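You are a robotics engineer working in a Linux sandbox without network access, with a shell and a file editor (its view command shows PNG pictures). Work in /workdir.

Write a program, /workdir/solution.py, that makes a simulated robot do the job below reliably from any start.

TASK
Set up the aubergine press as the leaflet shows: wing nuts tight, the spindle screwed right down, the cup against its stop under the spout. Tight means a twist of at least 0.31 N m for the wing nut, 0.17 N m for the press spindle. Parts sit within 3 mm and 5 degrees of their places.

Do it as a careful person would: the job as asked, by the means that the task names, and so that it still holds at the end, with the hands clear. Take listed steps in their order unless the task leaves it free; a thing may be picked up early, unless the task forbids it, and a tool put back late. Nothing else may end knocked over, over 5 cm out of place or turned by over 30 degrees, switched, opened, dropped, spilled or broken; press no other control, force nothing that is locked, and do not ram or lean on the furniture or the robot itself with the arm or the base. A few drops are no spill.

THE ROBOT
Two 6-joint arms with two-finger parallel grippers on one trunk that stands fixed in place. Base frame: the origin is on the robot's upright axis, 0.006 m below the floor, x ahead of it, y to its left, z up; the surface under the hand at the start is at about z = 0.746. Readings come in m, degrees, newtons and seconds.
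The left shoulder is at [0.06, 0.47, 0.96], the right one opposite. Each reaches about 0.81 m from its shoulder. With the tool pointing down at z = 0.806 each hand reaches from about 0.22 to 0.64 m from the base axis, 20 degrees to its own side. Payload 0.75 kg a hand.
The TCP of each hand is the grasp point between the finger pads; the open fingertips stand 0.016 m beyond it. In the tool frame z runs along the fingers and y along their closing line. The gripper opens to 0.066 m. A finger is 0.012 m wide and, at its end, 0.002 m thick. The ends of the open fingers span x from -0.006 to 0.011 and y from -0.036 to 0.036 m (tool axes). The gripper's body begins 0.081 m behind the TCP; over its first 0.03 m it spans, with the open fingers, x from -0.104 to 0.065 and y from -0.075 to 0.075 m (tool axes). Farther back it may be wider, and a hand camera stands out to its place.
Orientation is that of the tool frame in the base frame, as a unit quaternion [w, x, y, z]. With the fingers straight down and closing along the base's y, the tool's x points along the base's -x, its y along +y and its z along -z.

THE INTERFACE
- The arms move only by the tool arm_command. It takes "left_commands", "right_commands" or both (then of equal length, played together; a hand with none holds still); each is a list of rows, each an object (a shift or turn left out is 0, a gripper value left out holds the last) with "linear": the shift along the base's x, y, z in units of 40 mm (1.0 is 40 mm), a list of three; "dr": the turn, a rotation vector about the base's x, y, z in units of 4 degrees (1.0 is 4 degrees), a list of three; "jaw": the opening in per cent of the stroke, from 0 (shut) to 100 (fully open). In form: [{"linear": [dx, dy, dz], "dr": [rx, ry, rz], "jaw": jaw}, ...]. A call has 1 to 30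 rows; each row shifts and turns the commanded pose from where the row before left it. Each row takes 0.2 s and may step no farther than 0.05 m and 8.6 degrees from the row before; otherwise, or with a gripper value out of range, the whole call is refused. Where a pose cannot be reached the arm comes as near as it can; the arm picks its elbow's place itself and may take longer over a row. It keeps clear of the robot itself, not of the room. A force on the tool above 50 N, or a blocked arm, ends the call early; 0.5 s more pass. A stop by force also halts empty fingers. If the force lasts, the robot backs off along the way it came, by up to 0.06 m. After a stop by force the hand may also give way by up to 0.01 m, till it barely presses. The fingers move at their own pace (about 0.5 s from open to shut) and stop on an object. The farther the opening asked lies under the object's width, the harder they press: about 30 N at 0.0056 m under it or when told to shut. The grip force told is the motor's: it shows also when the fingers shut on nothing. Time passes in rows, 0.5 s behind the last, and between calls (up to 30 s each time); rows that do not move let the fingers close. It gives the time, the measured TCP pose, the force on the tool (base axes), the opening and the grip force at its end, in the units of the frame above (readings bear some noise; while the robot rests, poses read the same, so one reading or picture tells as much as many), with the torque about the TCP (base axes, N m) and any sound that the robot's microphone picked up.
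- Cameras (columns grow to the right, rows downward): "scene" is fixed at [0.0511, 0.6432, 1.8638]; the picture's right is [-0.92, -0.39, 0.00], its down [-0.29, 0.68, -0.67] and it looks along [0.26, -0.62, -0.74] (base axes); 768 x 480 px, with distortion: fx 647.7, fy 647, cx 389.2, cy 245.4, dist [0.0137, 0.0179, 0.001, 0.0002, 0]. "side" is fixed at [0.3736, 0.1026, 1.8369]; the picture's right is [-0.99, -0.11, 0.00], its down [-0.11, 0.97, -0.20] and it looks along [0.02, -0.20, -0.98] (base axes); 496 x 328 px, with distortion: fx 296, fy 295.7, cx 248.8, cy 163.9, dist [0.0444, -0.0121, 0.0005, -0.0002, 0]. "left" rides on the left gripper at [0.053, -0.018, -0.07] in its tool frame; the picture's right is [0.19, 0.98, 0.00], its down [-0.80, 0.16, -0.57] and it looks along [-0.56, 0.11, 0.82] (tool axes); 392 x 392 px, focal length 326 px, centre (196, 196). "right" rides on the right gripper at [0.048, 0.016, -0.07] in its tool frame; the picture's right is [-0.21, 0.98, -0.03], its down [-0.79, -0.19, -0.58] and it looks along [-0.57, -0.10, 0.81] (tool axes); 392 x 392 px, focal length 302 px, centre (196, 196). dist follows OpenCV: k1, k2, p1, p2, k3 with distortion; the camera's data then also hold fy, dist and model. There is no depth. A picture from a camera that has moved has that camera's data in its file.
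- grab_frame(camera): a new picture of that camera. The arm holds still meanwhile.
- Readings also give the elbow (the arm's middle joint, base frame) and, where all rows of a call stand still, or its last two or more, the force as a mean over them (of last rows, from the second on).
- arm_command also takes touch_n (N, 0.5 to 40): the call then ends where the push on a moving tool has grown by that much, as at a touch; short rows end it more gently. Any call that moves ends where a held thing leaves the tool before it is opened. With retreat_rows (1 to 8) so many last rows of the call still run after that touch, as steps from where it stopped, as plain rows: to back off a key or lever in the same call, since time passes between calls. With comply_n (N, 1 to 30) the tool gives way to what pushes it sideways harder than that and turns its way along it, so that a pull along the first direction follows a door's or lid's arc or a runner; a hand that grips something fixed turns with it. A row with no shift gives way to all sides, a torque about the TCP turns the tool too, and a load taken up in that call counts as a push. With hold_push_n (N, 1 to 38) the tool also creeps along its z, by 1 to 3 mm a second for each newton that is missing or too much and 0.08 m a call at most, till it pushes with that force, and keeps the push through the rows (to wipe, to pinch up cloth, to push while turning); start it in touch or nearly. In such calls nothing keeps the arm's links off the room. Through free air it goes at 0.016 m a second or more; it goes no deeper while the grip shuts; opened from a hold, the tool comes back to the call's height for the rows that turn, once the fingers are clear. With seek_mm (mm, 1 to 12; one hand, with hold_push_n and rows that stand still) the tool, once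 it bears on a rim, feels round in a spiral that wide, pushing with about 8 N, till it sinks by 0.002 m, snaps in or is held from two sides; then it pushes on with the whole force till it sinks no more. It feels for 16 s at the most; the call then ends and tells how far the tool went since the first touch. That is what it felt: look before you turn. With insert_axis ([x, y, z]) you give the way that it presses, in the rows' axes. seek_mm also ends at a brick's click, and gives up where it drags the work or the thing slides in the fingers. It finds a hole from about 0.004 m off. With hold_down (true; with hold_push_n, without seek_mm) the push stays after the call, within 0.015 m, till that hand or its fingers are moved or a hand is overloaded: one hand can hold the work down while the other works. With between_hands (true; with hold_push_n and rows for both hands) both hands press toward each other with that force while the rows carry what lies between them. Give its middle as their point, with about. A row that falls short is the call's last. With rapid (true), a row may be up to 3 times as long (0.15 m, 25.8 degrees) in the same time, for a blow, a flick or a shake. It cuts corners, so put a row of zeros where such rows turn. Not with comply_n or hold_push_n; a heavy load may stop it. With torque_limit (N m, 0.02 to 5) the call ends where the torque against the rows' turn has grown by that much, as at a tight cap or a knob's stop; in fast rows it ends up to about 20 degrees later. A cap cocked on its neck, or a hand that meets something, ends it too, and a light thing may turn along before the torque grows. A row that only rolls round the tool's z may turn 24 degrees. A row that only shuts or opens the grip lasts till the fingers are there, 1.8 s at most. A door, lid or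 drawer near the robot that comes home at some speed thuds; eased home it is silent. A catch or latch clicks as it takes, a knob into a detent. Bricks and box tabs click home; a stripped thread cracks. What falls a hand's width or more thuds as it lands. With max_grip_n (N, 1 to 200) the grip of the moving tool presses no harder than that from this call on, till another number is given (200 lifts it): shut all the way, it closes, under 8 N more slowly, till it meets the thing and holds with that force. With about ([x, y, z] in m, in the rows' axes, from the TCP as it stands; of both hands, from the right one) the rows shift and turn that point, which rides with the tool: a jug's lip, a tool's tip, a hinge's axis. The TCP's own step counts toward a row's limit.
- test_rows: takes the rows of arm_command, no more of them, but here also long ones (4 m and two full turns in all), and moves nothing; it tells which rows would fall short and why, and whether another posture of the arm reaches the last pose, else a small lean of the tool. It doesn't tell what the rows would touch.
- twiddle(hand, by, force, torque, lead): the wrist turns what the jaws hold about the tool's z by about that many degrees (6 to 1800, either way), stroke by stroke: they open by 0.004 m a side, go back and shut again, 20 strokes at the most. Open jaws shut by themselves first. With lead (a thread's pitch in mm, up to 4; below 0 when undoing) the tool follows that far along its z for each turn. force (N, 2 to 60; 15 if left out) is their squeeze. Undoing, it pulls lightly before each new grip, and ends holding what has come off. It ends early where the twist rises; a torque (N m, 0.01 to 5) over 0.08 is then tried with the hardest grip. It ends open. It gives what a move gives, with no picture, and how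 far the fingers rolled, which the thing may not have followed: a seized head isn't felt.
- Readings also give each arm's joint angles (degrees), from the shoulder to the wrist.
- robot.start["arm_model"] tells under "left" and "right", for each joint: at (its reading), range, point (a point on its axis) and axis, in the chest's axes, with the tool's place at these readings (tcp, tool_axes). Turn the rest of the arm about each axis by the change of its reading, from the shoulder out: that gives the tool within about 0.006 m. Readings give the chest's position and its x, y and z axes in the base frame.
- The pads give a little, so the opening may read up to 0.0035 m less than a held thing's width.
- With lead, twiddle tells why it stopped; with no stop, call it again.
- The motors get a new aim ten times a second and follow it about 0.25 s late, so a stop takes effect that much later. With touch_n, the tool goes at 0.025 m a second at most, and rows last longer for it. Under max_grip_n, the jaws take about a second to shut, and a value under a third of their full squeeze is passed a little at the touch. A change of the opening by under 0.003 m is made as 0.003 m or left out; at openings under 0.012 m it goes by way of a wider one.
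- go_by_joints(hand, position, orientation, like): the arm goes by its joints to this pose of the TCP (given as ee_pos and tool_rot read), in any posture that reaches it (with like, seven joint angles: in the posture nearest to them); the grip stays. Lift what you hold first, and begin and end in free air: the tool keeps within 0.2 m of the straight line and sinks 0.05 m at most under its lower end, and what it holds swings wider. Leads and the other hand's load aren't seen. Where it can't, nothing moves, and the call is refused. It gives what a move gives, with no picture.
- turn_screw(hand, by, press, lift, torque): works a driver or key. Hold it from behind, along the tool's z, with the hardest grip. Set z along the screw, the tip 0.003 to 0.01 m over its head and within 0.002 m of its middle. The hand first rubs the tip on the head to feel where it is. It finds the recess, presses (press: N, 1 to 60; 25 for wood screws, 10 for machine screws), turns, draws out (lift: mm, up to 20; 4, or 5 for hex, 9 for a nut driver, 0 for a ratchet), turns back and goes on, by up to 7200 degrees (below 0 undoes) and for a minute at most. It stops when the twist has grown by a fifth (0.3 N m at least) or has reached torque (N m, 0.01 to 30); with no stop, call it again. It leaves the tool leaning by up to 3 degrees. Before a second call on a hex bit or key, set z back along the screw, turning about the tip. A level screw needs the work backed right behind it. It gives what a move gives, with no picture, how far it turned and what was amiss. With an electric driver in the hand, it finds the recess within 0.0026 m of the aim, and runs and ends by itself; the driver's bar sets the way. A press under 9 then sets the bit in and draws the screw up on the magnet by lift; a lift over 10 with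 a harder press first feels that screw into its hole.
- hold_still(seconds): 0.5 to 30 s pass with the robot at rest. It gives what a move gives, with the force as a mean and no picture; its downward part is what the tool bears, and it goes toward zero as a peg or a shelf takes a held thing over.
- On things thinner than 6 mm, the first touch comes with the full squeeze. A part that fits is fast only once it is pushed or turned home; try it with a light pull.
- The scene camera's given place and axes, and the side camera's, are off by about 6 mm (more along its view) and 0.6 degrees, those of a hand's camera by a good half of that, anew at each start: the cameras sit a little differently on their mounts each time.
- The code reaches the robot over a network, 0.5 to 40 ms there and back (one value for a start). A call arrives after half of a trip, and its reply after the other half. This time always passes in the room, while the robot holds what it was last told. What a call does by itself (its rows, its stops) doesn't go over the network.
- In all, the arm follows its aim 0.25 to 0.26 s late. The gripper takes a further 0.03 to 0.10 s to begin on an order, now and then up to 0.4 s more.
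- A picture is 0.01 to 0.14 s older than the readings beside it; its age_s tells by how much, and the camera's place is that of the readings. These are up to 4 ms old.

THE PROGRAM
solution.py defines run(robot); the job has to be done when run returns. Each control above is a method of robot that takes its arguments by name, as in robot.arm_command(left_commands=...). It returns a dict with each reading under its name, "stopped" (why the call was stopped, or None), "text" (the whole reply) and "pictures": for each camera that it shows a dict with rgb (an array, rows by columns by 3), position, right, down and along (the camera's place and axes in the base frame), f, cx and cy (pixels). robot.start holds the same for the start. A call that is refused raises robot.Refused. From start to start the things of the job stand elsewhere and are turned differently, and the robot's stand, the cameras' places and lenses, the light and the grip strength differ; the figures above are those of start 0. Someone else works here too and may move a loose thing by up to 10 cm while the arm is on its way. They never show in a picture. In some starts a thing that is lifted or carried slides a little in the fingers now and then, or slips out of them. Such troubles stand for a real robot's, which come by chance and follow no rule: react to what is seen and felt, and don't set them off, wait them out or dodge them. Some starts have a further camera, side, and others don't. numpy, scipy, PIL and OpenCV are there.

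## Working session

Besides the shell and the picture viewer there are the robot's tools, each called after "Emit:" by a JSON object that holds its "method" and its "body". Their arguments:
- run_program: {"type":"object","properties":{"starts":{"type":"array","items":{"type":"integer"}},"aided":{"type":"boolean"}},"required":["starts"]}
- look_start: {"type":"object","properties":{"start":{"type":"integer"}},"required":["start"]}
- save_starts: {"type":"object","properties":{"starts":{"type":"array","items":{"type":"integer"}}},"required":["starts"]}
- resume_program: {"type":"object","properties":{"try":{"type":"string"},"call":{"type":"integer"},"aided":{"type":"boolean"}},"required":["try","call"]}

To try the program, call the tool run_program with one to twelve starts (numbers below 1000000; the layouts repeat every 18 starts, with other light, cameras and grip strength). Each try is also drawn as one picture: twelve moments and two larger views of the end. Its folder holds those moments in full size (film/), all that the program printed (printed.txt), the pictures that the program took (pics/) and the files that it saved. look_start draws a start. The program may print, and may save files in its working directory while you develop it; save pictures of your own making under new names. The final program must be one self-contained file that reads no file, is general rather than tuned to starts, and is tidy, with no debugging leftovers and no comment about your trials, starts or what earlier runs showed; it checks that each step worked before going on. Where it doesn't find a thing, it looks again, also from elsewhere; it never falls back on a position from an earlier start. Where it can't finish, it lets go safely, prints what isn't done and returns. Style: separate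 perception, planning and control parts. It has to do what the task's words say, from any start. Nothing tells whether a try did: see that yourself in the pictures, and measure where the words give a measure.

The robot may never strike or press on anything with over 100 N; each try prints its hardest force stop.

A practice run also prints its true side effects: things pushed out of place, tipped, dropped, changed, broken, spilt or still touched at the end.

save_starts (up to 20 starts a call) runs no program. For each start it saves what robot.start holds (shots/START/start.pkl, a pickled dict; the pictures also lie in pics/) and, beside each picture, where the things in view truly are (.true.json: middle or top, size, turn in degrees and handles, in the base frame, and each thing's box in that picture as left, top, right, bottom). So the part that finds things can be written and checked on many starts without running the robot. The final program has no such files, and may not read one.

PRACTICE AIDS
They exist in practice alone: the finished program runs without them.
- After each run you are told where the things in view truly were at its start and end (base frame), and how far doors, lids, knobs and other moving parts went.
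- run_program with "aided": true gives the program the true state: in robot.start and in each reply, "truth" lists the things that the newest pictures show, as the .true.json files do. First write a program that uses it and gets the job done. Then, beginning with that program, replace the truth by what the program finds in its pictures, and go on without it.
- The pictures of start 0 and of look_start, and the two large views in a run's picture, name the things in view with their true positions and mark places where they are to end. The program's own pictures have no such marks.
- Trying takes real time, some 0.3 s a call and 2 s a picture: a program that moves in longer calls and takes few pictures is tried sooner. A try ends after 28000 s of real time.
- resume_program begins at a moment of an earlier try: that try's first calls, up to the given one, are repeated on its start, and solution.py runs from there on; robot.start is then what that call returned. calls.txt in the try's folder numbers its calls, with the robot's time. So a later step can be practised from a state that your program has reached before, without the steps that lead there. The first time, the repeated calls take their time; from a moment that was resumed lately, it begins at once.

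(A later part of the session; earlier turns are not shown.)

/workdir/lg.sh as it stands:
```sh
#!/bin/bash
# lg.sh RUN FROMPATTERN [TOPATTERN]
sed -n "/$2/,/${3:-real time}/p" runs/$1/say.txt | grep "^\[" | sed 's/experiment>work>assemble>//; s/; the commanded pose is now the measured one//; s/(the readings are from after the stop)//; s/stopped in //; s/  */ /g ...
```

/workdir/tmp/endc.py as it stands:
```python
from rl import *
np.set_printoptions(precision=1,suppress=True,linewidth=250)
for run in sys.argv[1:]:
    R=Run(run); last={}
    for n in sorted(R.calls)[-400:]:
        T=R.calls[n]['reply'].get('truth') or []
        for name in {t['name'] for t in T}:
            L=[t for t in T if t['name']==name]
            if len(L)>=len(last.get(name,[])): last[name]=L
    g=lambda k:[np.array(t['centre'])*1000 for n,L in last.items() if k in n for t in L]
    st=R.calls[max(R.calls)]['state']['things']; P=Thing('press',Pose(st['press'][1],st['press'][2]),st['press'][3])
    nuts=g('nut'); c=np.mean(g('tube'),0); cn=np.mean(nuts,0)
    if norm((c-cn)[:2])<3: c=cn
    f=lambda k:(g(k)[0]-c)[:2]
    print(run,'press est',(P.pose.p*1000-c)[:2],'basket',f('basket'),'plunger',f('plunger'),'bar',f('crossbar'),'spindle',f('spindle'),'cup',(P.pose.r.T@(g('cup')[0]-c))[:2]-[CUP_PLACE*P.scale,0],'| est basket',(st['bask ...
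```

Emit:
{"method": "run_program", "body": {"starts": [18,34,26,35,19,20,23,25], "aided": true}}

```text
start 18: the program ran to its end; ended at 2834 s after 1697 calls; force stops 0; side effects: none; picture: runs/029_start18/film.png
truly, at the start (base frame, m): press basket middle [0.42, 0.106, 0.787], turned -104.0 degrees; wooden plunger middle [0.544, 0.041, 0.769], turned -104.0 degrees; spacer tube middle [0.493, -0.375, 0.858], turned -11.0 degrees; spacer tube middle [0.515, -0.437, 0.858], turned 5.0 degrees; crossbar middle [0.285, -0.41, 0.756], turned -109.0 degrees; drip cup middle [0.664, 0.166, 0.767], turned -133.0 degrees; wing nut middle [0.497, 0.164, 0.758], turned -104.0 degrees; wing nut middle [0.646, 0.079, 0.758], turned -132.0 degrees; press spindle middle [0.584, -0.49, 0.8], turned -133.0 degrees; peg block middle [0.542, -0.447, 0.774], turned -46.0 degrees
truly, at the end (base frame, m): press basket middle [0.533, -0.168, 0.86], turned -147.0 degrees; wooden plunger middle [0.532, -0.168, 0.895], turned -136.0 degrees; spacer tube middle [0.516, -0.259, 0.841], turned -2.0 degrees; spacer tube middle [0.55, -0.08, 0.841], turned -94.0 degrees; crossbar middle [0.533, -0.169, 0.929], turned 79.0 degrees; drip cup middle [0.428, -0.15, 0.783], turned -113.0 degrees; wing nut middle [0.515, -0.259, 0.946], turned 63.0 degrees; wing nut middle [0.55, -0.08, 0.946], turned -112.0 degrees; press spindle middle [0.533, -0.169, 0.966], turned 59.0 degrees; peg block middle [0.539, -0.445, 0.774], turned -46.0 degrees
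DONE

start 34: the program ran to its end; ended at 2486 s after 1472 calls; force stops 0; side effects: none; picture: runs/029_start34/film.png
truly, at the start (base frame, m): press basket middle [0.392, 0.101, 0.776], turned -83.0 degrees; wooden plunger middle [0.582, 0.154, 0.758], turned -115.0 degrees; spacer tube middle [0.604, -0.309, 0.847], turned -134.0 degrees; spacer tube middle [0.582, -0.368, 0.847], turned -78.0 degrees; crossbar middle [0.384, -0.299, 0.744], turned -87.0 degrees; drip cup middle [0.623, 0.323, 0.756], turned -94.0 degrees; wing nut middle [0.482, 0.313, 0.747], turned -44.0 degrees; wing nut middle [0.507, 0.187, 0.747], turned -103.0 degrees; press spindle middle [0.584, -0.442, 0.789], turned -26.0 degrees; peg block middle [0.6, -0.383, 0.763], turned -105.0 degrees
truly, at the end (base frame, m): press basket middle [0.559, -0.071, 0.85], turned 164.0 degrees; wooden plunger middle [0.56, -0.073, 0.885], turned -78.0 degrees; spacer tube middle [0.564, 0.019, 0.831], turned -85.0 degrees; spacer tube middle [0.553, -0.165, 0.831], turned -70.0 degrees; crossbar middle [0.558, -0.073, 0.92], turned -93.0 degrees; drip cup middle [0.452, -0.066, 0.772], turned -76.0 degrees; wing nut middle [0.553, -0.164, 0.937], turned -50.0 degrees; wing nut middle [0.564, 0.019, 0.937], turned 69.0 degrees; press spindle middle [0.558, -0.073, 0.957], turned 122.0 degrees
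DONE

start 26: the program ran to its end; ended at 2752 s after 1715 calls; force stops 0; side effects: none; picture: runs/029_start26/film.png
truly, at the start (base frame, m): press basket middle [0.461, 0.164, 0.779], turned -69.0 degrees; wooden plunger middle [0.628, 0.173, 0.763], turned -83.0 degrees; spacer tube middle [0.559, -0.321, 0.845], turned -63.0 degrees; spacer tube middle [0.624, -0.355, 0.845], turned -111.0 degrees; crossbar middle [0.336, -0.257, 0.75], turned -110.0 degrees; drip cup middle [0.671, 0.266, 0.76], turned -71.0 degrees; wing nut middle [0.476, 0.356, 0.752], turned -48.0 degrees; wing nut middle [0.495, 0.259, 0.752], turned -108.0 degrees; press spindle middle [0.646, -0.431, 0.791], turned 159.0 degrees
truly, at the end (base frame, m): press basket middle [0.549, -0.068, 0.847], turned -114.0 degrees; wooden plunger middle [0.549, -0.069, 0.88], turned -59.0 degrees; spacer tube middle [0.558, 0.016, 0.83], turned 100.0 degrees; spacer tube middle [0.542, -0.153, 0.83], turned -25.0 degrees; crossbar middle [0.55, -0.068, 0.912], turned -95.0 degrees; drip cup middle [0.452, -0.06, 0.775], turned -75.0 degrees; wing nut middle [0.541, -0.153, 0.928], turned -174.0 degrees; wing nut middle [0.557, 0.016, 0.928], turned -46.0 degrees; press spindle middle [0.55, -0.068, 0.947], turned 120.0 degrees
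DONE

start 35: the program ran to its end; ended at 2426 s after 1497 calls; force stops 0; side effects: none; picture: runs/029_start35/film.png
truly, at the start (base frame, m): press basket middle [0.449, 0.156, 0.775], turned -91.0 degrees; wooden plunger middle [0.654, 0.204, 0.758], turned -123.0 degrees; spacer tube middle [0.649, -0.26, 0.844], turned 33.0 degrees; spacer tube middle [0.618, -0.314, 0.844], turned -44.0 degrees; crossbar middle [0.406, -0.289, 0.745], turned -91.0 degrees; drip cup middle [0.673, 0.309, 0.756], turned -138.0 degrees; wing nut middle [0.461, 0.323, 0.747], turned -54.0 degrees; wing nut middle [0.568, 0.285, 0.747], turned -88.0 degrees; press spindle middle [0.563, -0.339, 0.788], turned -67.0 degrees
truly, at the end (base frame, m): press basket middle [0.568, -0.017, 0.846], turned -12.0 degrees; wooden plunger middle [0.567, -0.017, 0.881], turned -105.0 degrees; spacer tube middle [0.567, -0.105, 0.828], turned 49.0 degrees; spacer tube middle [0.569, 0.072, 0.828], turned 52.0 degrees; crossbar middle [0.568, -0.017, 0.914], turned -91.0 degrees; drip cup middle [0.466, -0.015, 0.771], turned -141.0 degrees; wing nut middle [0.566, -0.105, 0.93], turned 98.0 degrees; wing nut middle [0.569, 0.072, 0.93], turned -148.0 degrees; press spindle middle [0.568, -0.017, 0.95], turned 75.0 degrees
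DONE

start 19: the program ran to its end; ended at 2508 s after 1488 calls; force stops 0; side effects: none; picture: runs/029_start19/film.png
truly, at the start (base frame, m): press basket middle [0.434, 0.27, 0.787], turned -88.0 degrees; wooden plunger middle [0.599, 0.257, 0.771], turned -132.0 degrees; spacer tube middle [0.595, -0.256, 0.854], turned -71.0 degrees; spacer tube middle [0.608, -0.285, 0.854], turned -45.0 degrees; crossbar middle [0.411, -0.335, 0.758], turned -99.0 degrees; drip cup middle [0.698, 0.388, 0.768], turned -85.0 degrees; wing nut middle [0.534, 0.389, 0.76], turned -93.0 degrees; wing nut middle [0.414, 0.369, 0.76], turned -86.0 degrees; press spindle middle [0.558, -0.359, 0.799], turned -144.0 degrees
truly, at the end (base frame, m): press basket middle [0.552, 0.023, 0.856], turned 173.0 degrees; wooden plunger middle [0.552, 0.023, 0.889], turned 169.0 degrees; spacer tube middle [0.549, 0.108, 0.838], turned 27.0 degrees; spacer tube middle [0.554, -0.062, 0.838], turned 28.0 degrees; crossbar middle [0.551, 0.023, 0.921], turned -89.0 degrees; drip cup middle [0.452, 0.02, 0.783], turned -102.0 degrees; wing nut middle [0.549, 0.109, 0.937], turned -76.0 degrees; wing nut middle [0.554, -0.062, 0.937], turned 18.0 degrees; press spindle middle [0.551, 0.023, 0.956], turned -43.0 degrees
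DONE

start 20: the program ran to its end; ended at 2493 s after 1480 calls; force stops 0; side effects: none; picture: runs/029_start20/film.png
truly, at the start (base frame, m): press basket middle [0.447, 0.251, 0.782], turned -106.0 degrees; wooden plunger middle [0.553, 0.268, 0.765], turned -73.0 degrees; spacer tube middle [0.591, -0.214, 0.853], turned 52.0 degrees; spacer tube middle [0.579, -0.283, 0.853], turned -96.0 degrees; crossbar middle [0.357, -0.278, 0.751], turned -111.0 degrees; drip cup middle [0.67, 0.247, 0.762], turned -57.0 degrees; wing nut middle [0.428, 0.354, 0.753], turned -96.0 degrees; wing nut middle [0.528, 0.385, 0.753], turned -51.0 degrees; press spindle middle [0.57, -0.331, 0.795], turned -172.0 degrees
truly, at the end (base frame, m): press basket middle [0.578, 0.017, 0.855], turned -35.0 degrees; wooden plunger middle [0.579, 0.017, 0.89], turned -131.0 degrees; spacer tube middle [0.581, -0.074, 0.837], turned 49.0 degrees; spacer tube middle [0.575, 0.108, 0.837], turned -32.0 degrees; crossbar middle [0.579, 0.018, 0.924], turned -88.0 degrees; drip cup middle [0.474, 0.014, 0.778], turned -70.0 degrees; wing nut middle [0.575, 0.109, 0.941], turned -104.0 degrees; wing nut middle [0.582, -0.073, 0.941], turned 161.0 degrees; press spindle middle [0.579, 0.018, 0.961], turned 36.0 degrees
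DONE

start 23: the program ran to its end; ended at 2629 s after 1588 calls; force stops 0; side effects: none; picture: runs/029_start23/film.png
truly, at the start (base frame, m): press basket middle [0.474, 0.186, 0.787], turned -65.0 degrees; wooden plunger middle [0.655, 0.185, 0.77], turned -62.0 degrees; spacer tube middle [0.572, -0.28, 0.858], turned -155.0 degrees; spacer tube middle [0.544, -0.331, 0.858], turned 28.0 degrees; crossbar middle [0.336, -0.294, 0.756], turned -81.0 degrees; drip cup middle [0.71, 0.32, 0.767], turned -113.0 degrees; wing nut middle [0.601, 0.371, 0.758], turned -87.0 degrees; wing nut middle [0.527, 0.32, 0.758], turned -106.0 degrees; press spindle middle [0.541, -0.409, 0.8], turned -80.0 degrees
truly, at the end (base frame, m): press basket middle [0.552, -0.035, 0.86], turned 170.0 degrees; wooden plunger middle [0.551, -0.036, 0.895], turned -48.0 degrees; spacer tube middle [0.545, -0.125, 0.842], turned -137.0 degrees; spacer tube middle [0.558, 0.055, 0.842], turned 124.0 degrees; crossbar middle [0.552, -0.035, 0.929], turned -94.0 degrees; drip cup middle [0.446, -0.028, 0.783], turned -136.0 degrees; wing nut middle [0.558, 0.055, 0.946], turned 161.0 degrees; wing nut middle [0.545, -0.126, 0.946], turned 59.0 degrees; press spindle middle [0.552, -0.035, 0.966], turned -160.0 degrees
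DONE

start 25: the program ran to its end; ended at 2764 s after 1616 calls; force stops 0; side effects: none; picture: runs/029_start25/film.png
truly, at the start (base frame, m): press basket middle [0.477, 0.168, 0.78], turned -95.0 degrees; wooden plunger middle [0.692, 0.196, 0.764], turned -136.0 degrees; spacer tube middle [0.604, -0.284, 0.845], turned -152.0 degrees; spacer tube middle [0.584, -0.33, 0.845], turned -114.0 degrees; crossbar middle [0.404, -0.312, 0.751], turned -105.0 degrees; drip cup middle [0.591, 0.082, 0.762], turned -86.0 degrees; wing nut middle [0.467, 0.257, 0.754], turned -140.0 degrees; wing nut middle [0.616, 0.209, 0.754], turned -113.0 degrees; press spindle middle [0.563, -0.411, 0.792], turned 61.0 degrees
truly, at the end (base frame, m): press basket middle [0.549, -0.095, 0.847], turned -113.0 degrees; wooden plunger middle [0.549, -0.094, 0.879], turned -146.0 degrees; spacer tube middle [0.533, -0.176, 0.83], turned 158.0 degrees; spacer tube middle [0.566, -0.013, 0.83], turned 14.0 degrees; crossbar middle [0.549, -0.095, 0.91], turned -101.0 degrees; drip cup middle [0.455, -0.077, 0.776], turned -94.0 degrees; wing nut middle [0.565, -0.013, 0.925], turned 69.0 degrees; wing nut middle [0.532, -0.177, 0.925], turned 139.0 degrees; press spindle middle [0.549, -0.095, 0.944], turned -99.0 degrees
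DONE
```

```bash
cd /workdir; rm -rf src_v29; cp -r src src_v29; ./py tmp/endc.py runs/029_* 2>&1 | cut -c1-260; for r in runs/029_*; do r=$(basename $r); echo "== $r"; ./lg.sh $r "=====" | grep -E "CRANK|TWIST|MISHAP|STOPPED|SOUND|REFUSED|TOO HEAVY|REACH|blocked|dragged" | cut -c1-150; done
```

```text
Traceback (most recent call last):
  File "/workdir/tmp/endc.py", line 4, in <module>
    R=Run(run); last={}
  File "/workdir/rl.py", line 6, in __init__
    s.d=d=sorted(glob.glob(f'/workdir/runs/{d}'))[-1]; L=pickle.load(open(d+'/log.pkl','rb'))
          ~~~~~~~~~~~~~~~~~~~~~~~~~~~~~~~~~~~~~~~^^^^
IndexError: list index out of range
== 029_start18
[683] CRANK left lean 60 wing 144 from heading, 125 from radial 77 [0.55, -0.08, 0.946] yaw -103.0 tilt 0 z [0.934, 0.958]
[704] TWIST 0.48 True
[1041] CRANK right lean 24 wing 74 from heading, 44 from radial 69 [0.515, -0.259, 0.946] yaw 69.0 tilt 0 z [0.934, 0.958]
[1062] TWIST 0.47 True
[1191] MISHAP the spindle does not go into its seat
== 029_start19
[389] STOPPED row 7 (left hand): the held thing left the tool bring>insert>move>persist><lambda>>travel>follow
[390] MISHAP the left arm was stopped: row 7 (left hand): the held thing left the tool
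[419] STOPPED row 11 (left hand): the held thing left the tool bring>hoist>lift>slide>persist><lambda>>travel>follow
[420] MISHAP the left arm was stopped: row 11 (left hand): the held thing left the tool
[734] CRANK left lean 24 wing 152 from heading, 152 from radial 116 [0.549, 0.109, 0.937] yaw -64.0 tilt 0 z [0.926, 0.947]
[753] TWIST 0.47 True
[1057] CRANK right lean 40 wing 148 from heading, 169 from radial 29 [0.554, -0.062, 0.937] yaw 29.0 tilt 0 z [0.926, 0.947]
[1084] TWIST 0.45 True
== 029_start20
[672] CRANK left lean 32 wing 146 from heading, 125 from radial 90 [0.575, 0.109, 0.941] yaw -91.0 tilt 0 z [0.93, 0.953]
[692] TWIST 0.53 True
[1021] CRANK right lean 36 wing 145 from heading, 135 from radial 172 [0.582, -0.073, 0.941] yaw 172.0 tilt 0 z [0.93, 0.953]
[1041] TWIST 0.47 True
== 029_start23
[697] CRANK right lean 60 wing 147 from heading, 127 from radial 174 [0.558, 0.055, 0.946] yaw 174.0 tilt 0 z [0.935, 0.958]
[717] TWIST 0.50 True
[1062] CRANK right lean 40 wing 58 from heading, 29 from radial 65 [0.545, -0.126, 0.946] yaw 65.0 tilt 0 z [0.935, 0.958]
[1083] TWIST 0.47 True
== 029_start25
[382] STOPPED row 6 (right hand): the held thing left the tool bring>insert>move>persist><lambda>>travel>follow
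[383] MISHAP the right arm was stopped: row 6 (right hand): the held thing left the tool
[435] blocked at the rim
[724] CRANK left lean 48 wing 150 from heading, 130 from radial 87 [0.565, -0.013, 0.925] yaw 87.0 tilt 0 z [0.915, 0.936]
[745] TWIST 0.51 True
[1033] CRANK right lean 24 wing 147 from heading, 118 from radial 151 [0.532, -0.177, 0.925] yaw 151.0 tilt 0 z [0.915, 0.936]
[1055] TWIST 0.47 True
== 029_start26
[780] CRANK left lean 44 wing 164 from heading, 184 from radial 143 [0.557, 0.016, 0.928] yaw -38.0 tilt 0 z [0.917, 0.939]
[790] TWIST 0.07 True
[810] CRANK left lean 44 wing 162 from heading, 182 from radial 141 [0.557, 0.016, 0.928] yaw -40.0 tilt 0 z [0.917, 0.939]
[831] TWIST 0.49 True
[1188] CRANK right lean 24 wing 152 from heading, 163 from radial 18 [0.541, -0.153, 0.928] yaw -163.0 tilt 0 z [0.917, 0.939]
[1211] TWIST 0.52 True
== 029_start34
[625] CRANK left lean 48 wing 146 from heading, 125 from radial 83 [0.564, 0.019, 0.937] yaw 83.0 tilt 0 z [0.925, 0.948]
[644] TWIST 0.49 True
[948] CRANK right lean 24 wing 136 from heading, 106 from radial 137 [0.553, -0.164, 0.937] yaw -43.0 tilt 0 z [0.925, 0.948]
[967] TWIST 0.49 True
== 029_start35
[538] CRANK left lean 32 wing 100 from heading, 71 from radial 33 [0.569, 0.072, 0.934] yaw -147.0 tilt 0 z [0.923, 0.945]
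[549] TWIST 0.03 True
[622] CRANK left lean 36 wing 152 from heading, 132 from radial 94 [0.569, 0.072, 0.932] yaw -86.0 tilt 0 z [0.92, 0.943]
[632] TWIST 0.04 True
[687] CRANK left lean 32 wing 104 from heading, 74 from radial 37 [0.569, 0.072, 0.93] yaw -143.0 tilt 0 z [0.919, 0.941]
[708] TWIST 0.47 True
[1039] CRANK right lean 24 wing 99 from heading, 69 from radial 104 [0.566, -0.105, 0.93] yaw 105.0 tilt 0 z [0.919, 0.941]
[1058] TWIST 0.48 True
```

View /workdir/runs/029_start34/film.png

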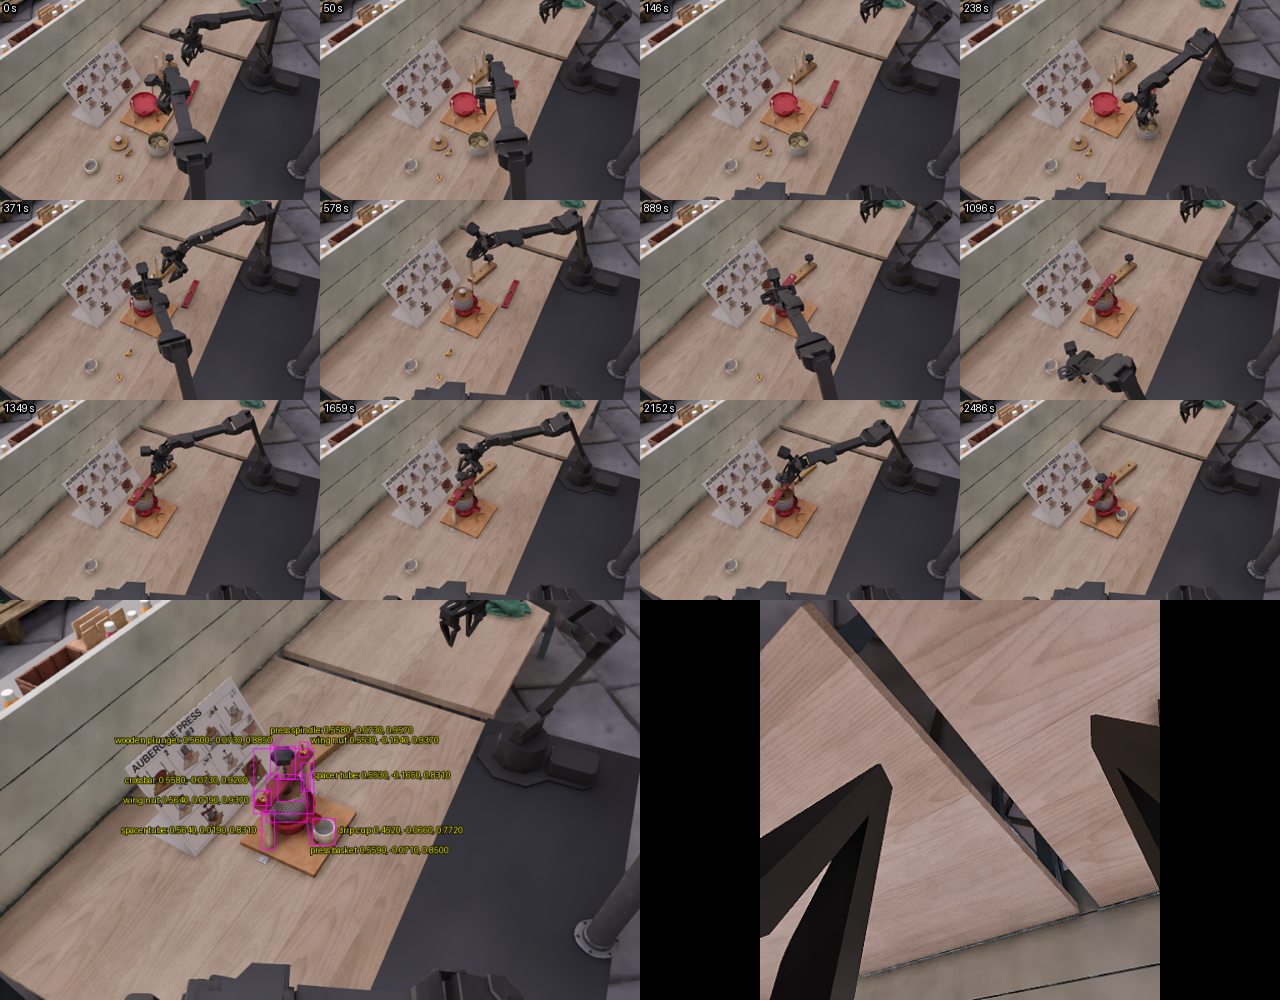

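```bash
cd /workdir && ls && wc -l src/*.py && cat build.py && cat ed.py && cat exp/all.py
```

```text
build.py
dev
ed.py
exp
lg.sh
lib.py
lint.py
mont.py
ov.sh
pics
plot.py
py
rg.sh
rl.py
runs
shots
solution.py
src
src_v14
src_v22
src_v23
src_v29
start0
tmp
   180 src/a_geom.py
   191 src/b_shapes.py
   279 src/c_calib.py
   233 src/d_vision.py
    82 src/e_scene.py
   421 src/f_plan.py
   213 src/g_control.py
   455 src/h_job.py
   155 src/i_steps.py
    93 src/kin.py
  2302 total
#!/usr/bin/env python3
"""build.py final | build.py EXP [RUN CALL]"""
import sys,glob,pickle,zlib,base64,re
src=''.join(open(f).read() for f in sorted(glob.glob('/workdir/src/[a-z]_*.py')))
if sys.argv[1]=='final':
    src=re.sub(r'(?m)^ *say\(.*\n','',src)
else:
    R={}
    for run,n in zip(sys.argv[2::2],sys.argv[3::2]):
        C=pickle.load(open(f'/workdir/runs/{run}/log.pkl','rb'))['calls']; n=int(n); C=[c for c in C if c['n']<=n]
        print(C[-1]['n'],C[-1]['name'],C[-1]['where'])
        rep=[c['reply'] for c in C if 'left_ee_pos' in c['reply']][-1]
        R[rep['clock']]=dict(n=n,state=C[-1]['state'],reply=rep)
    R=base64.b64encode(zlib.compress(pickle.dumps(R))).decode() if R else None
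    src+=open('/workdir/dev/wrap.py').read()+f'RESUME={R!r}\n'+open(f'/workdir/exp/{sys.argv[1]}.py').read()
import lint; lint.check(src,sys.argv[1]=='final'); compile(src,'solution.py','exec'); open('/workdir/solution.py','w').write(src)
def sub(f,a,b):
    f=[g for g in __import__('glob').glob('/workdir/src/%s_*.py'%f)][0] if len(f)==1 else f
    s=open(f).read(); assert s.count(a)==1,(f,a,s.count(a)); open(f,'w').write(s.replace(a,b))
def between(f,a,b,new):
    f=[g for g in __import__('glob').glob('/workdir/src/%s_*.py'%f)][0] if len(f)==1 else f
    s=open(f).read(); assert s.count(a)==1,(f,a,s.count(a)); i=s.index(a); j=s.index(b,i+1) if b else len(s); open(f,'w').write(s[:i]+new+s[j:])
def experiment(j):
    try:
        j.get_ready()
        for n,t in j.scene.things.items(): say(n,t.pose.p/MM,'%.1f %.3f'%(t.pose.yaw/DEG,t.scale))
        j.work(); print('DONE')
    finally:
        j.clear_hands()
        j.view('scene'); say('clock %.0f'%j.link.reply['clock'])
```

```bash
cd /workdir && cat src/i_steps.py
```

```text
# ======================================================================================
# The job
# ======================================================================================

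BAR_SEAT = PLATE_TOP + TUBE_LENGTH
Step = namedtuple("Step", "name base point rim slack run_up", defaults=(None, 0.0))
Step.__doc__ = """A part, what it goes onto, its place there, and the height at which it first meets that. For a part
that nothing centres: how far off it may end, and how far in front of its place it is set down (mm)."""
STEPS = (
    Step("basket", "press", (0, 0, DISH_FLOOR), 81, 2.2),
    Step("plunger", "basket", (0, 0, 53), 81, 2.2),
    Step("first tube", "press", (0, ROD_OFFSET, PLATE_TOP), ROD_TOP),
    Step("second tube", "press", (0, -ROD_OFFSET, PLATE_TOP), ROD_TOP),
    Step("crossbar", "press", (0, 0, BAR_SEAT), ROD_TOP),
    Step("first nut", "press", (0, ROD_OFFSET, ROD_TOP), ROD_TOP),
    Step("second nut", "press", (0, -ROD_OFFSET, ROD_TOP), ROD_TOP),
    Step("spindle", "crossbar", (0, 0, BOSS_TOP), BOSS_TOP),
    Step("cup", "press", (CUP_PLACE + 1.3, 0, PLATE_TOP), PLATE_TOP, 2.2, 24),
)


def place_of(step, scene):
    base, kind = scene.things[step.base], PARTS[step.name]
    poses = spun(Pose(base.point(*step.point), rot_z(base.pose.yaw + 90 * DEG)), 180 if kind == "crossbar" else 10)
    if kind == "crossbar":  # its holes leave room for a cant, which eases a long reach
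        poses = [pose.turned(cant * DEG * pose.r[:, 0], pose @ (BAR_TOP / 3 * MM * UP))
                 for pose in poses for cant in (0, -4, 4, -8, 8)]
    entry = base.pose.r @ [-step.run_up, 0, step.rim - step.point[2]] * base.scale * MM + HOVER * UP
    return Place(poses, entry, -30 * DEG * (kind in THREADS))


class Job(Skills):
    def deal(self, first, second):
        """Shares two like parts between their two places in the easier way."""
        things = self.scene.things
        twins, costs = (things[first.name], things[second.name]), []
        for order in (twins, twins[::-1]):
            things[first.name], things[second.name] = order
            costs.append(self.plan.carry(first.name, place_of(first, self.scene))[0])
            del things[first.name]
            costs[-1] += self.plan.carry(second.name, place_of(second, self.scene))[0]
        say("deal", np.array(costs))
        things[first.name], things[second.name] = twins if costs[0] <= costs[1] else twins[::-1]

    def bring(self, step):
        """Carries a part to its seat or, if it has to change hands, to a free place on the table."""
        things, place = self.scene.things, place_of(step, self.scene)
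        cost, leg, spare = self.plan.carry(step.name, place)
        if cost == math.inf:
            raise Trouble(f"no hand can carry the {step.name} from where it lies")
        hand, under_spout = leg.hold.hand, step.run_up and self.near_place(step)
        say("LEG", step.name, hand, "%.2f" % leg.cost, "relay" if spare else "", "lean %.0f" % (180 - leg.hold.tool.tilt / DEG), "cant %.0f" % (leg.goal.tilt / DEG), leg.hold.grip[:2])
        if not self.take(step.name, leg):
            return self.find(step.name)
        if not under_spout:
            self.hoist(hand)
            if spare:
                self.insert(hand, None, leg.goal, 0.0)
                return self.let_go(hand, leg.goal)
            seat = things[step.base].pose.inverse() @ leg.goal.shifted(level(place.entry))
            self.insert(hand, step.base, seat, place.entry[2] - HOVER)
        if step.slack:
            self.centre(hand, self.spot(step))
        self.let_go(hand, Pose(self.spot(step), rot_z((self.arms[hand].tool @ self.scene.held[hand].pose).yaw)))

    def spot(self, step):
        """Where a part is to end; one that nothing centres is lined up with the press itself."""
        press, base = (self.scene.things[name] for name in ("press", step.base))
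        return base.point(*step.point) + bool(step.slack) * level(press.pose.p - base.pose.p)

    def offset(self, step):
        return self.scene.things[step.name].pose.p - self.spot(step)

    def near_place(self, step):
        return norm(level(self.offset(step))) < 0.02

    def in_place(self, step):
        """Looks whether a part sits where it belongs."""
        things, kind = self.scene.things, PARTS[step.name]
        things[step.name] = things[step.name].at(things[step.name].pose.shifted(-max(self.offset(step)[2], 0) * UP))
        points, views = things[step.name].surface()[::4], []
        hand = min(SIDE, key=lambda side: norm(self.arms[side].tool.p - points.mean(0)))
        spread = upright_leeway(kind, 2) + leeway((0, 0, 1), (1, 1, 0))
        self.arms[hand].jaws(JAW_STROKE)
        for count in (2, 1, 1):
            views = self.look(hand, points, 0.14 + norm(np.ptp(points, axis=0)) / 2, count, views=views)
            self.refit_base(step.base, views[-2:])
            if any(self.refit(step.name, views[-2:], wide * spread) for wide in (1, 3)):
                break
        else:
            self.find(step.name)
        offset, sunk = self.offset(step) / MM, THREADS[kind].travel if kind in THREADS else 0
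        say("CHECK", step.name, offset, "tilt %.1f" % (things[step.name].pose.tilt / DEG), tr(kind, things[step.name].pose.p))
        return (norm(offset[:2]) < (step.slack or 3.5) and -6 - sunk < offset[2] < 3
                and things[step.name].pose.tilt < 4.5 * DEG)

    def tighten(self, step):
        """Screws a part down and checks that it has gone the whole way."""
        (self.screw_spindle if step.name == "spindle" else self.screw_nut)(step.name)
        thing = self.scene.things[step.name]
        say("TIGHT", step.name, self.offset(step) / MM, tr(PARTS[step.name], thing.pose.p))
        if not self.in_place(step) or self.offset(step)[2] / MM > 2.5 - THREADS[thing.kind].travel * thing.scale:
            raise Trouble(f"the {step.name} binds before it is down")

    def assemble(self, step):
        """Goes on, from whatever the cameras show, until a part is in its place."""
        mishaps, upset, lost = 0, False, False
        for _ in range(14):
            try:
                if upset:
                    lost = self.make_safe() or lost
                if lost and not self.near_place(step):
                    self.find(step.name)
                upset = lost = False
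                if self.near_place(step) and self.in_place(step):
                    return self.tighten(step) if PARTS[step.name] in THREADS else None
                self.bring(step)
            except Trouble as mishap:
                say("MISHAP", mishap)
                mishaps, upset = mishaps + 1, True
                if mishaps == 5:
                    raise mishap
        raise Trouble(f"the {step.name} could not be brought to its place")

    def work(self):
        for step, following in zip(STEPS, STEPS[1:] + STEPS[:1]):
            say("=====", step.name, "clock %.0f" % self.link.reply["clock"])
            if PARTS[step.name] == PARTS[following.name]:
                self.deal(step, following)
            self.assemble(step)
            self.scene.loose.remove(step.name)

    def clear_hands(self):
        for _, hand in itertools.product(range(3), SIDE):
            with suppress(Trouble):
                if self.scene.held:
                    self.make_safe()
                try:
                    self.park(hand)
                except Trouble:
                    self.withdraw(hand)


def run(robot):
    job = Job(robot)
    try:
        job.get_ready()
        job.work()
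        print("The press is set up.")
    except Trouble as trouble:
        print(f"Stopped: {trouble}. Not done:", ", ".join(s.name for s in STEPS if s.name in job.scene.loose))
    finally:
        job.clear_hands()
```

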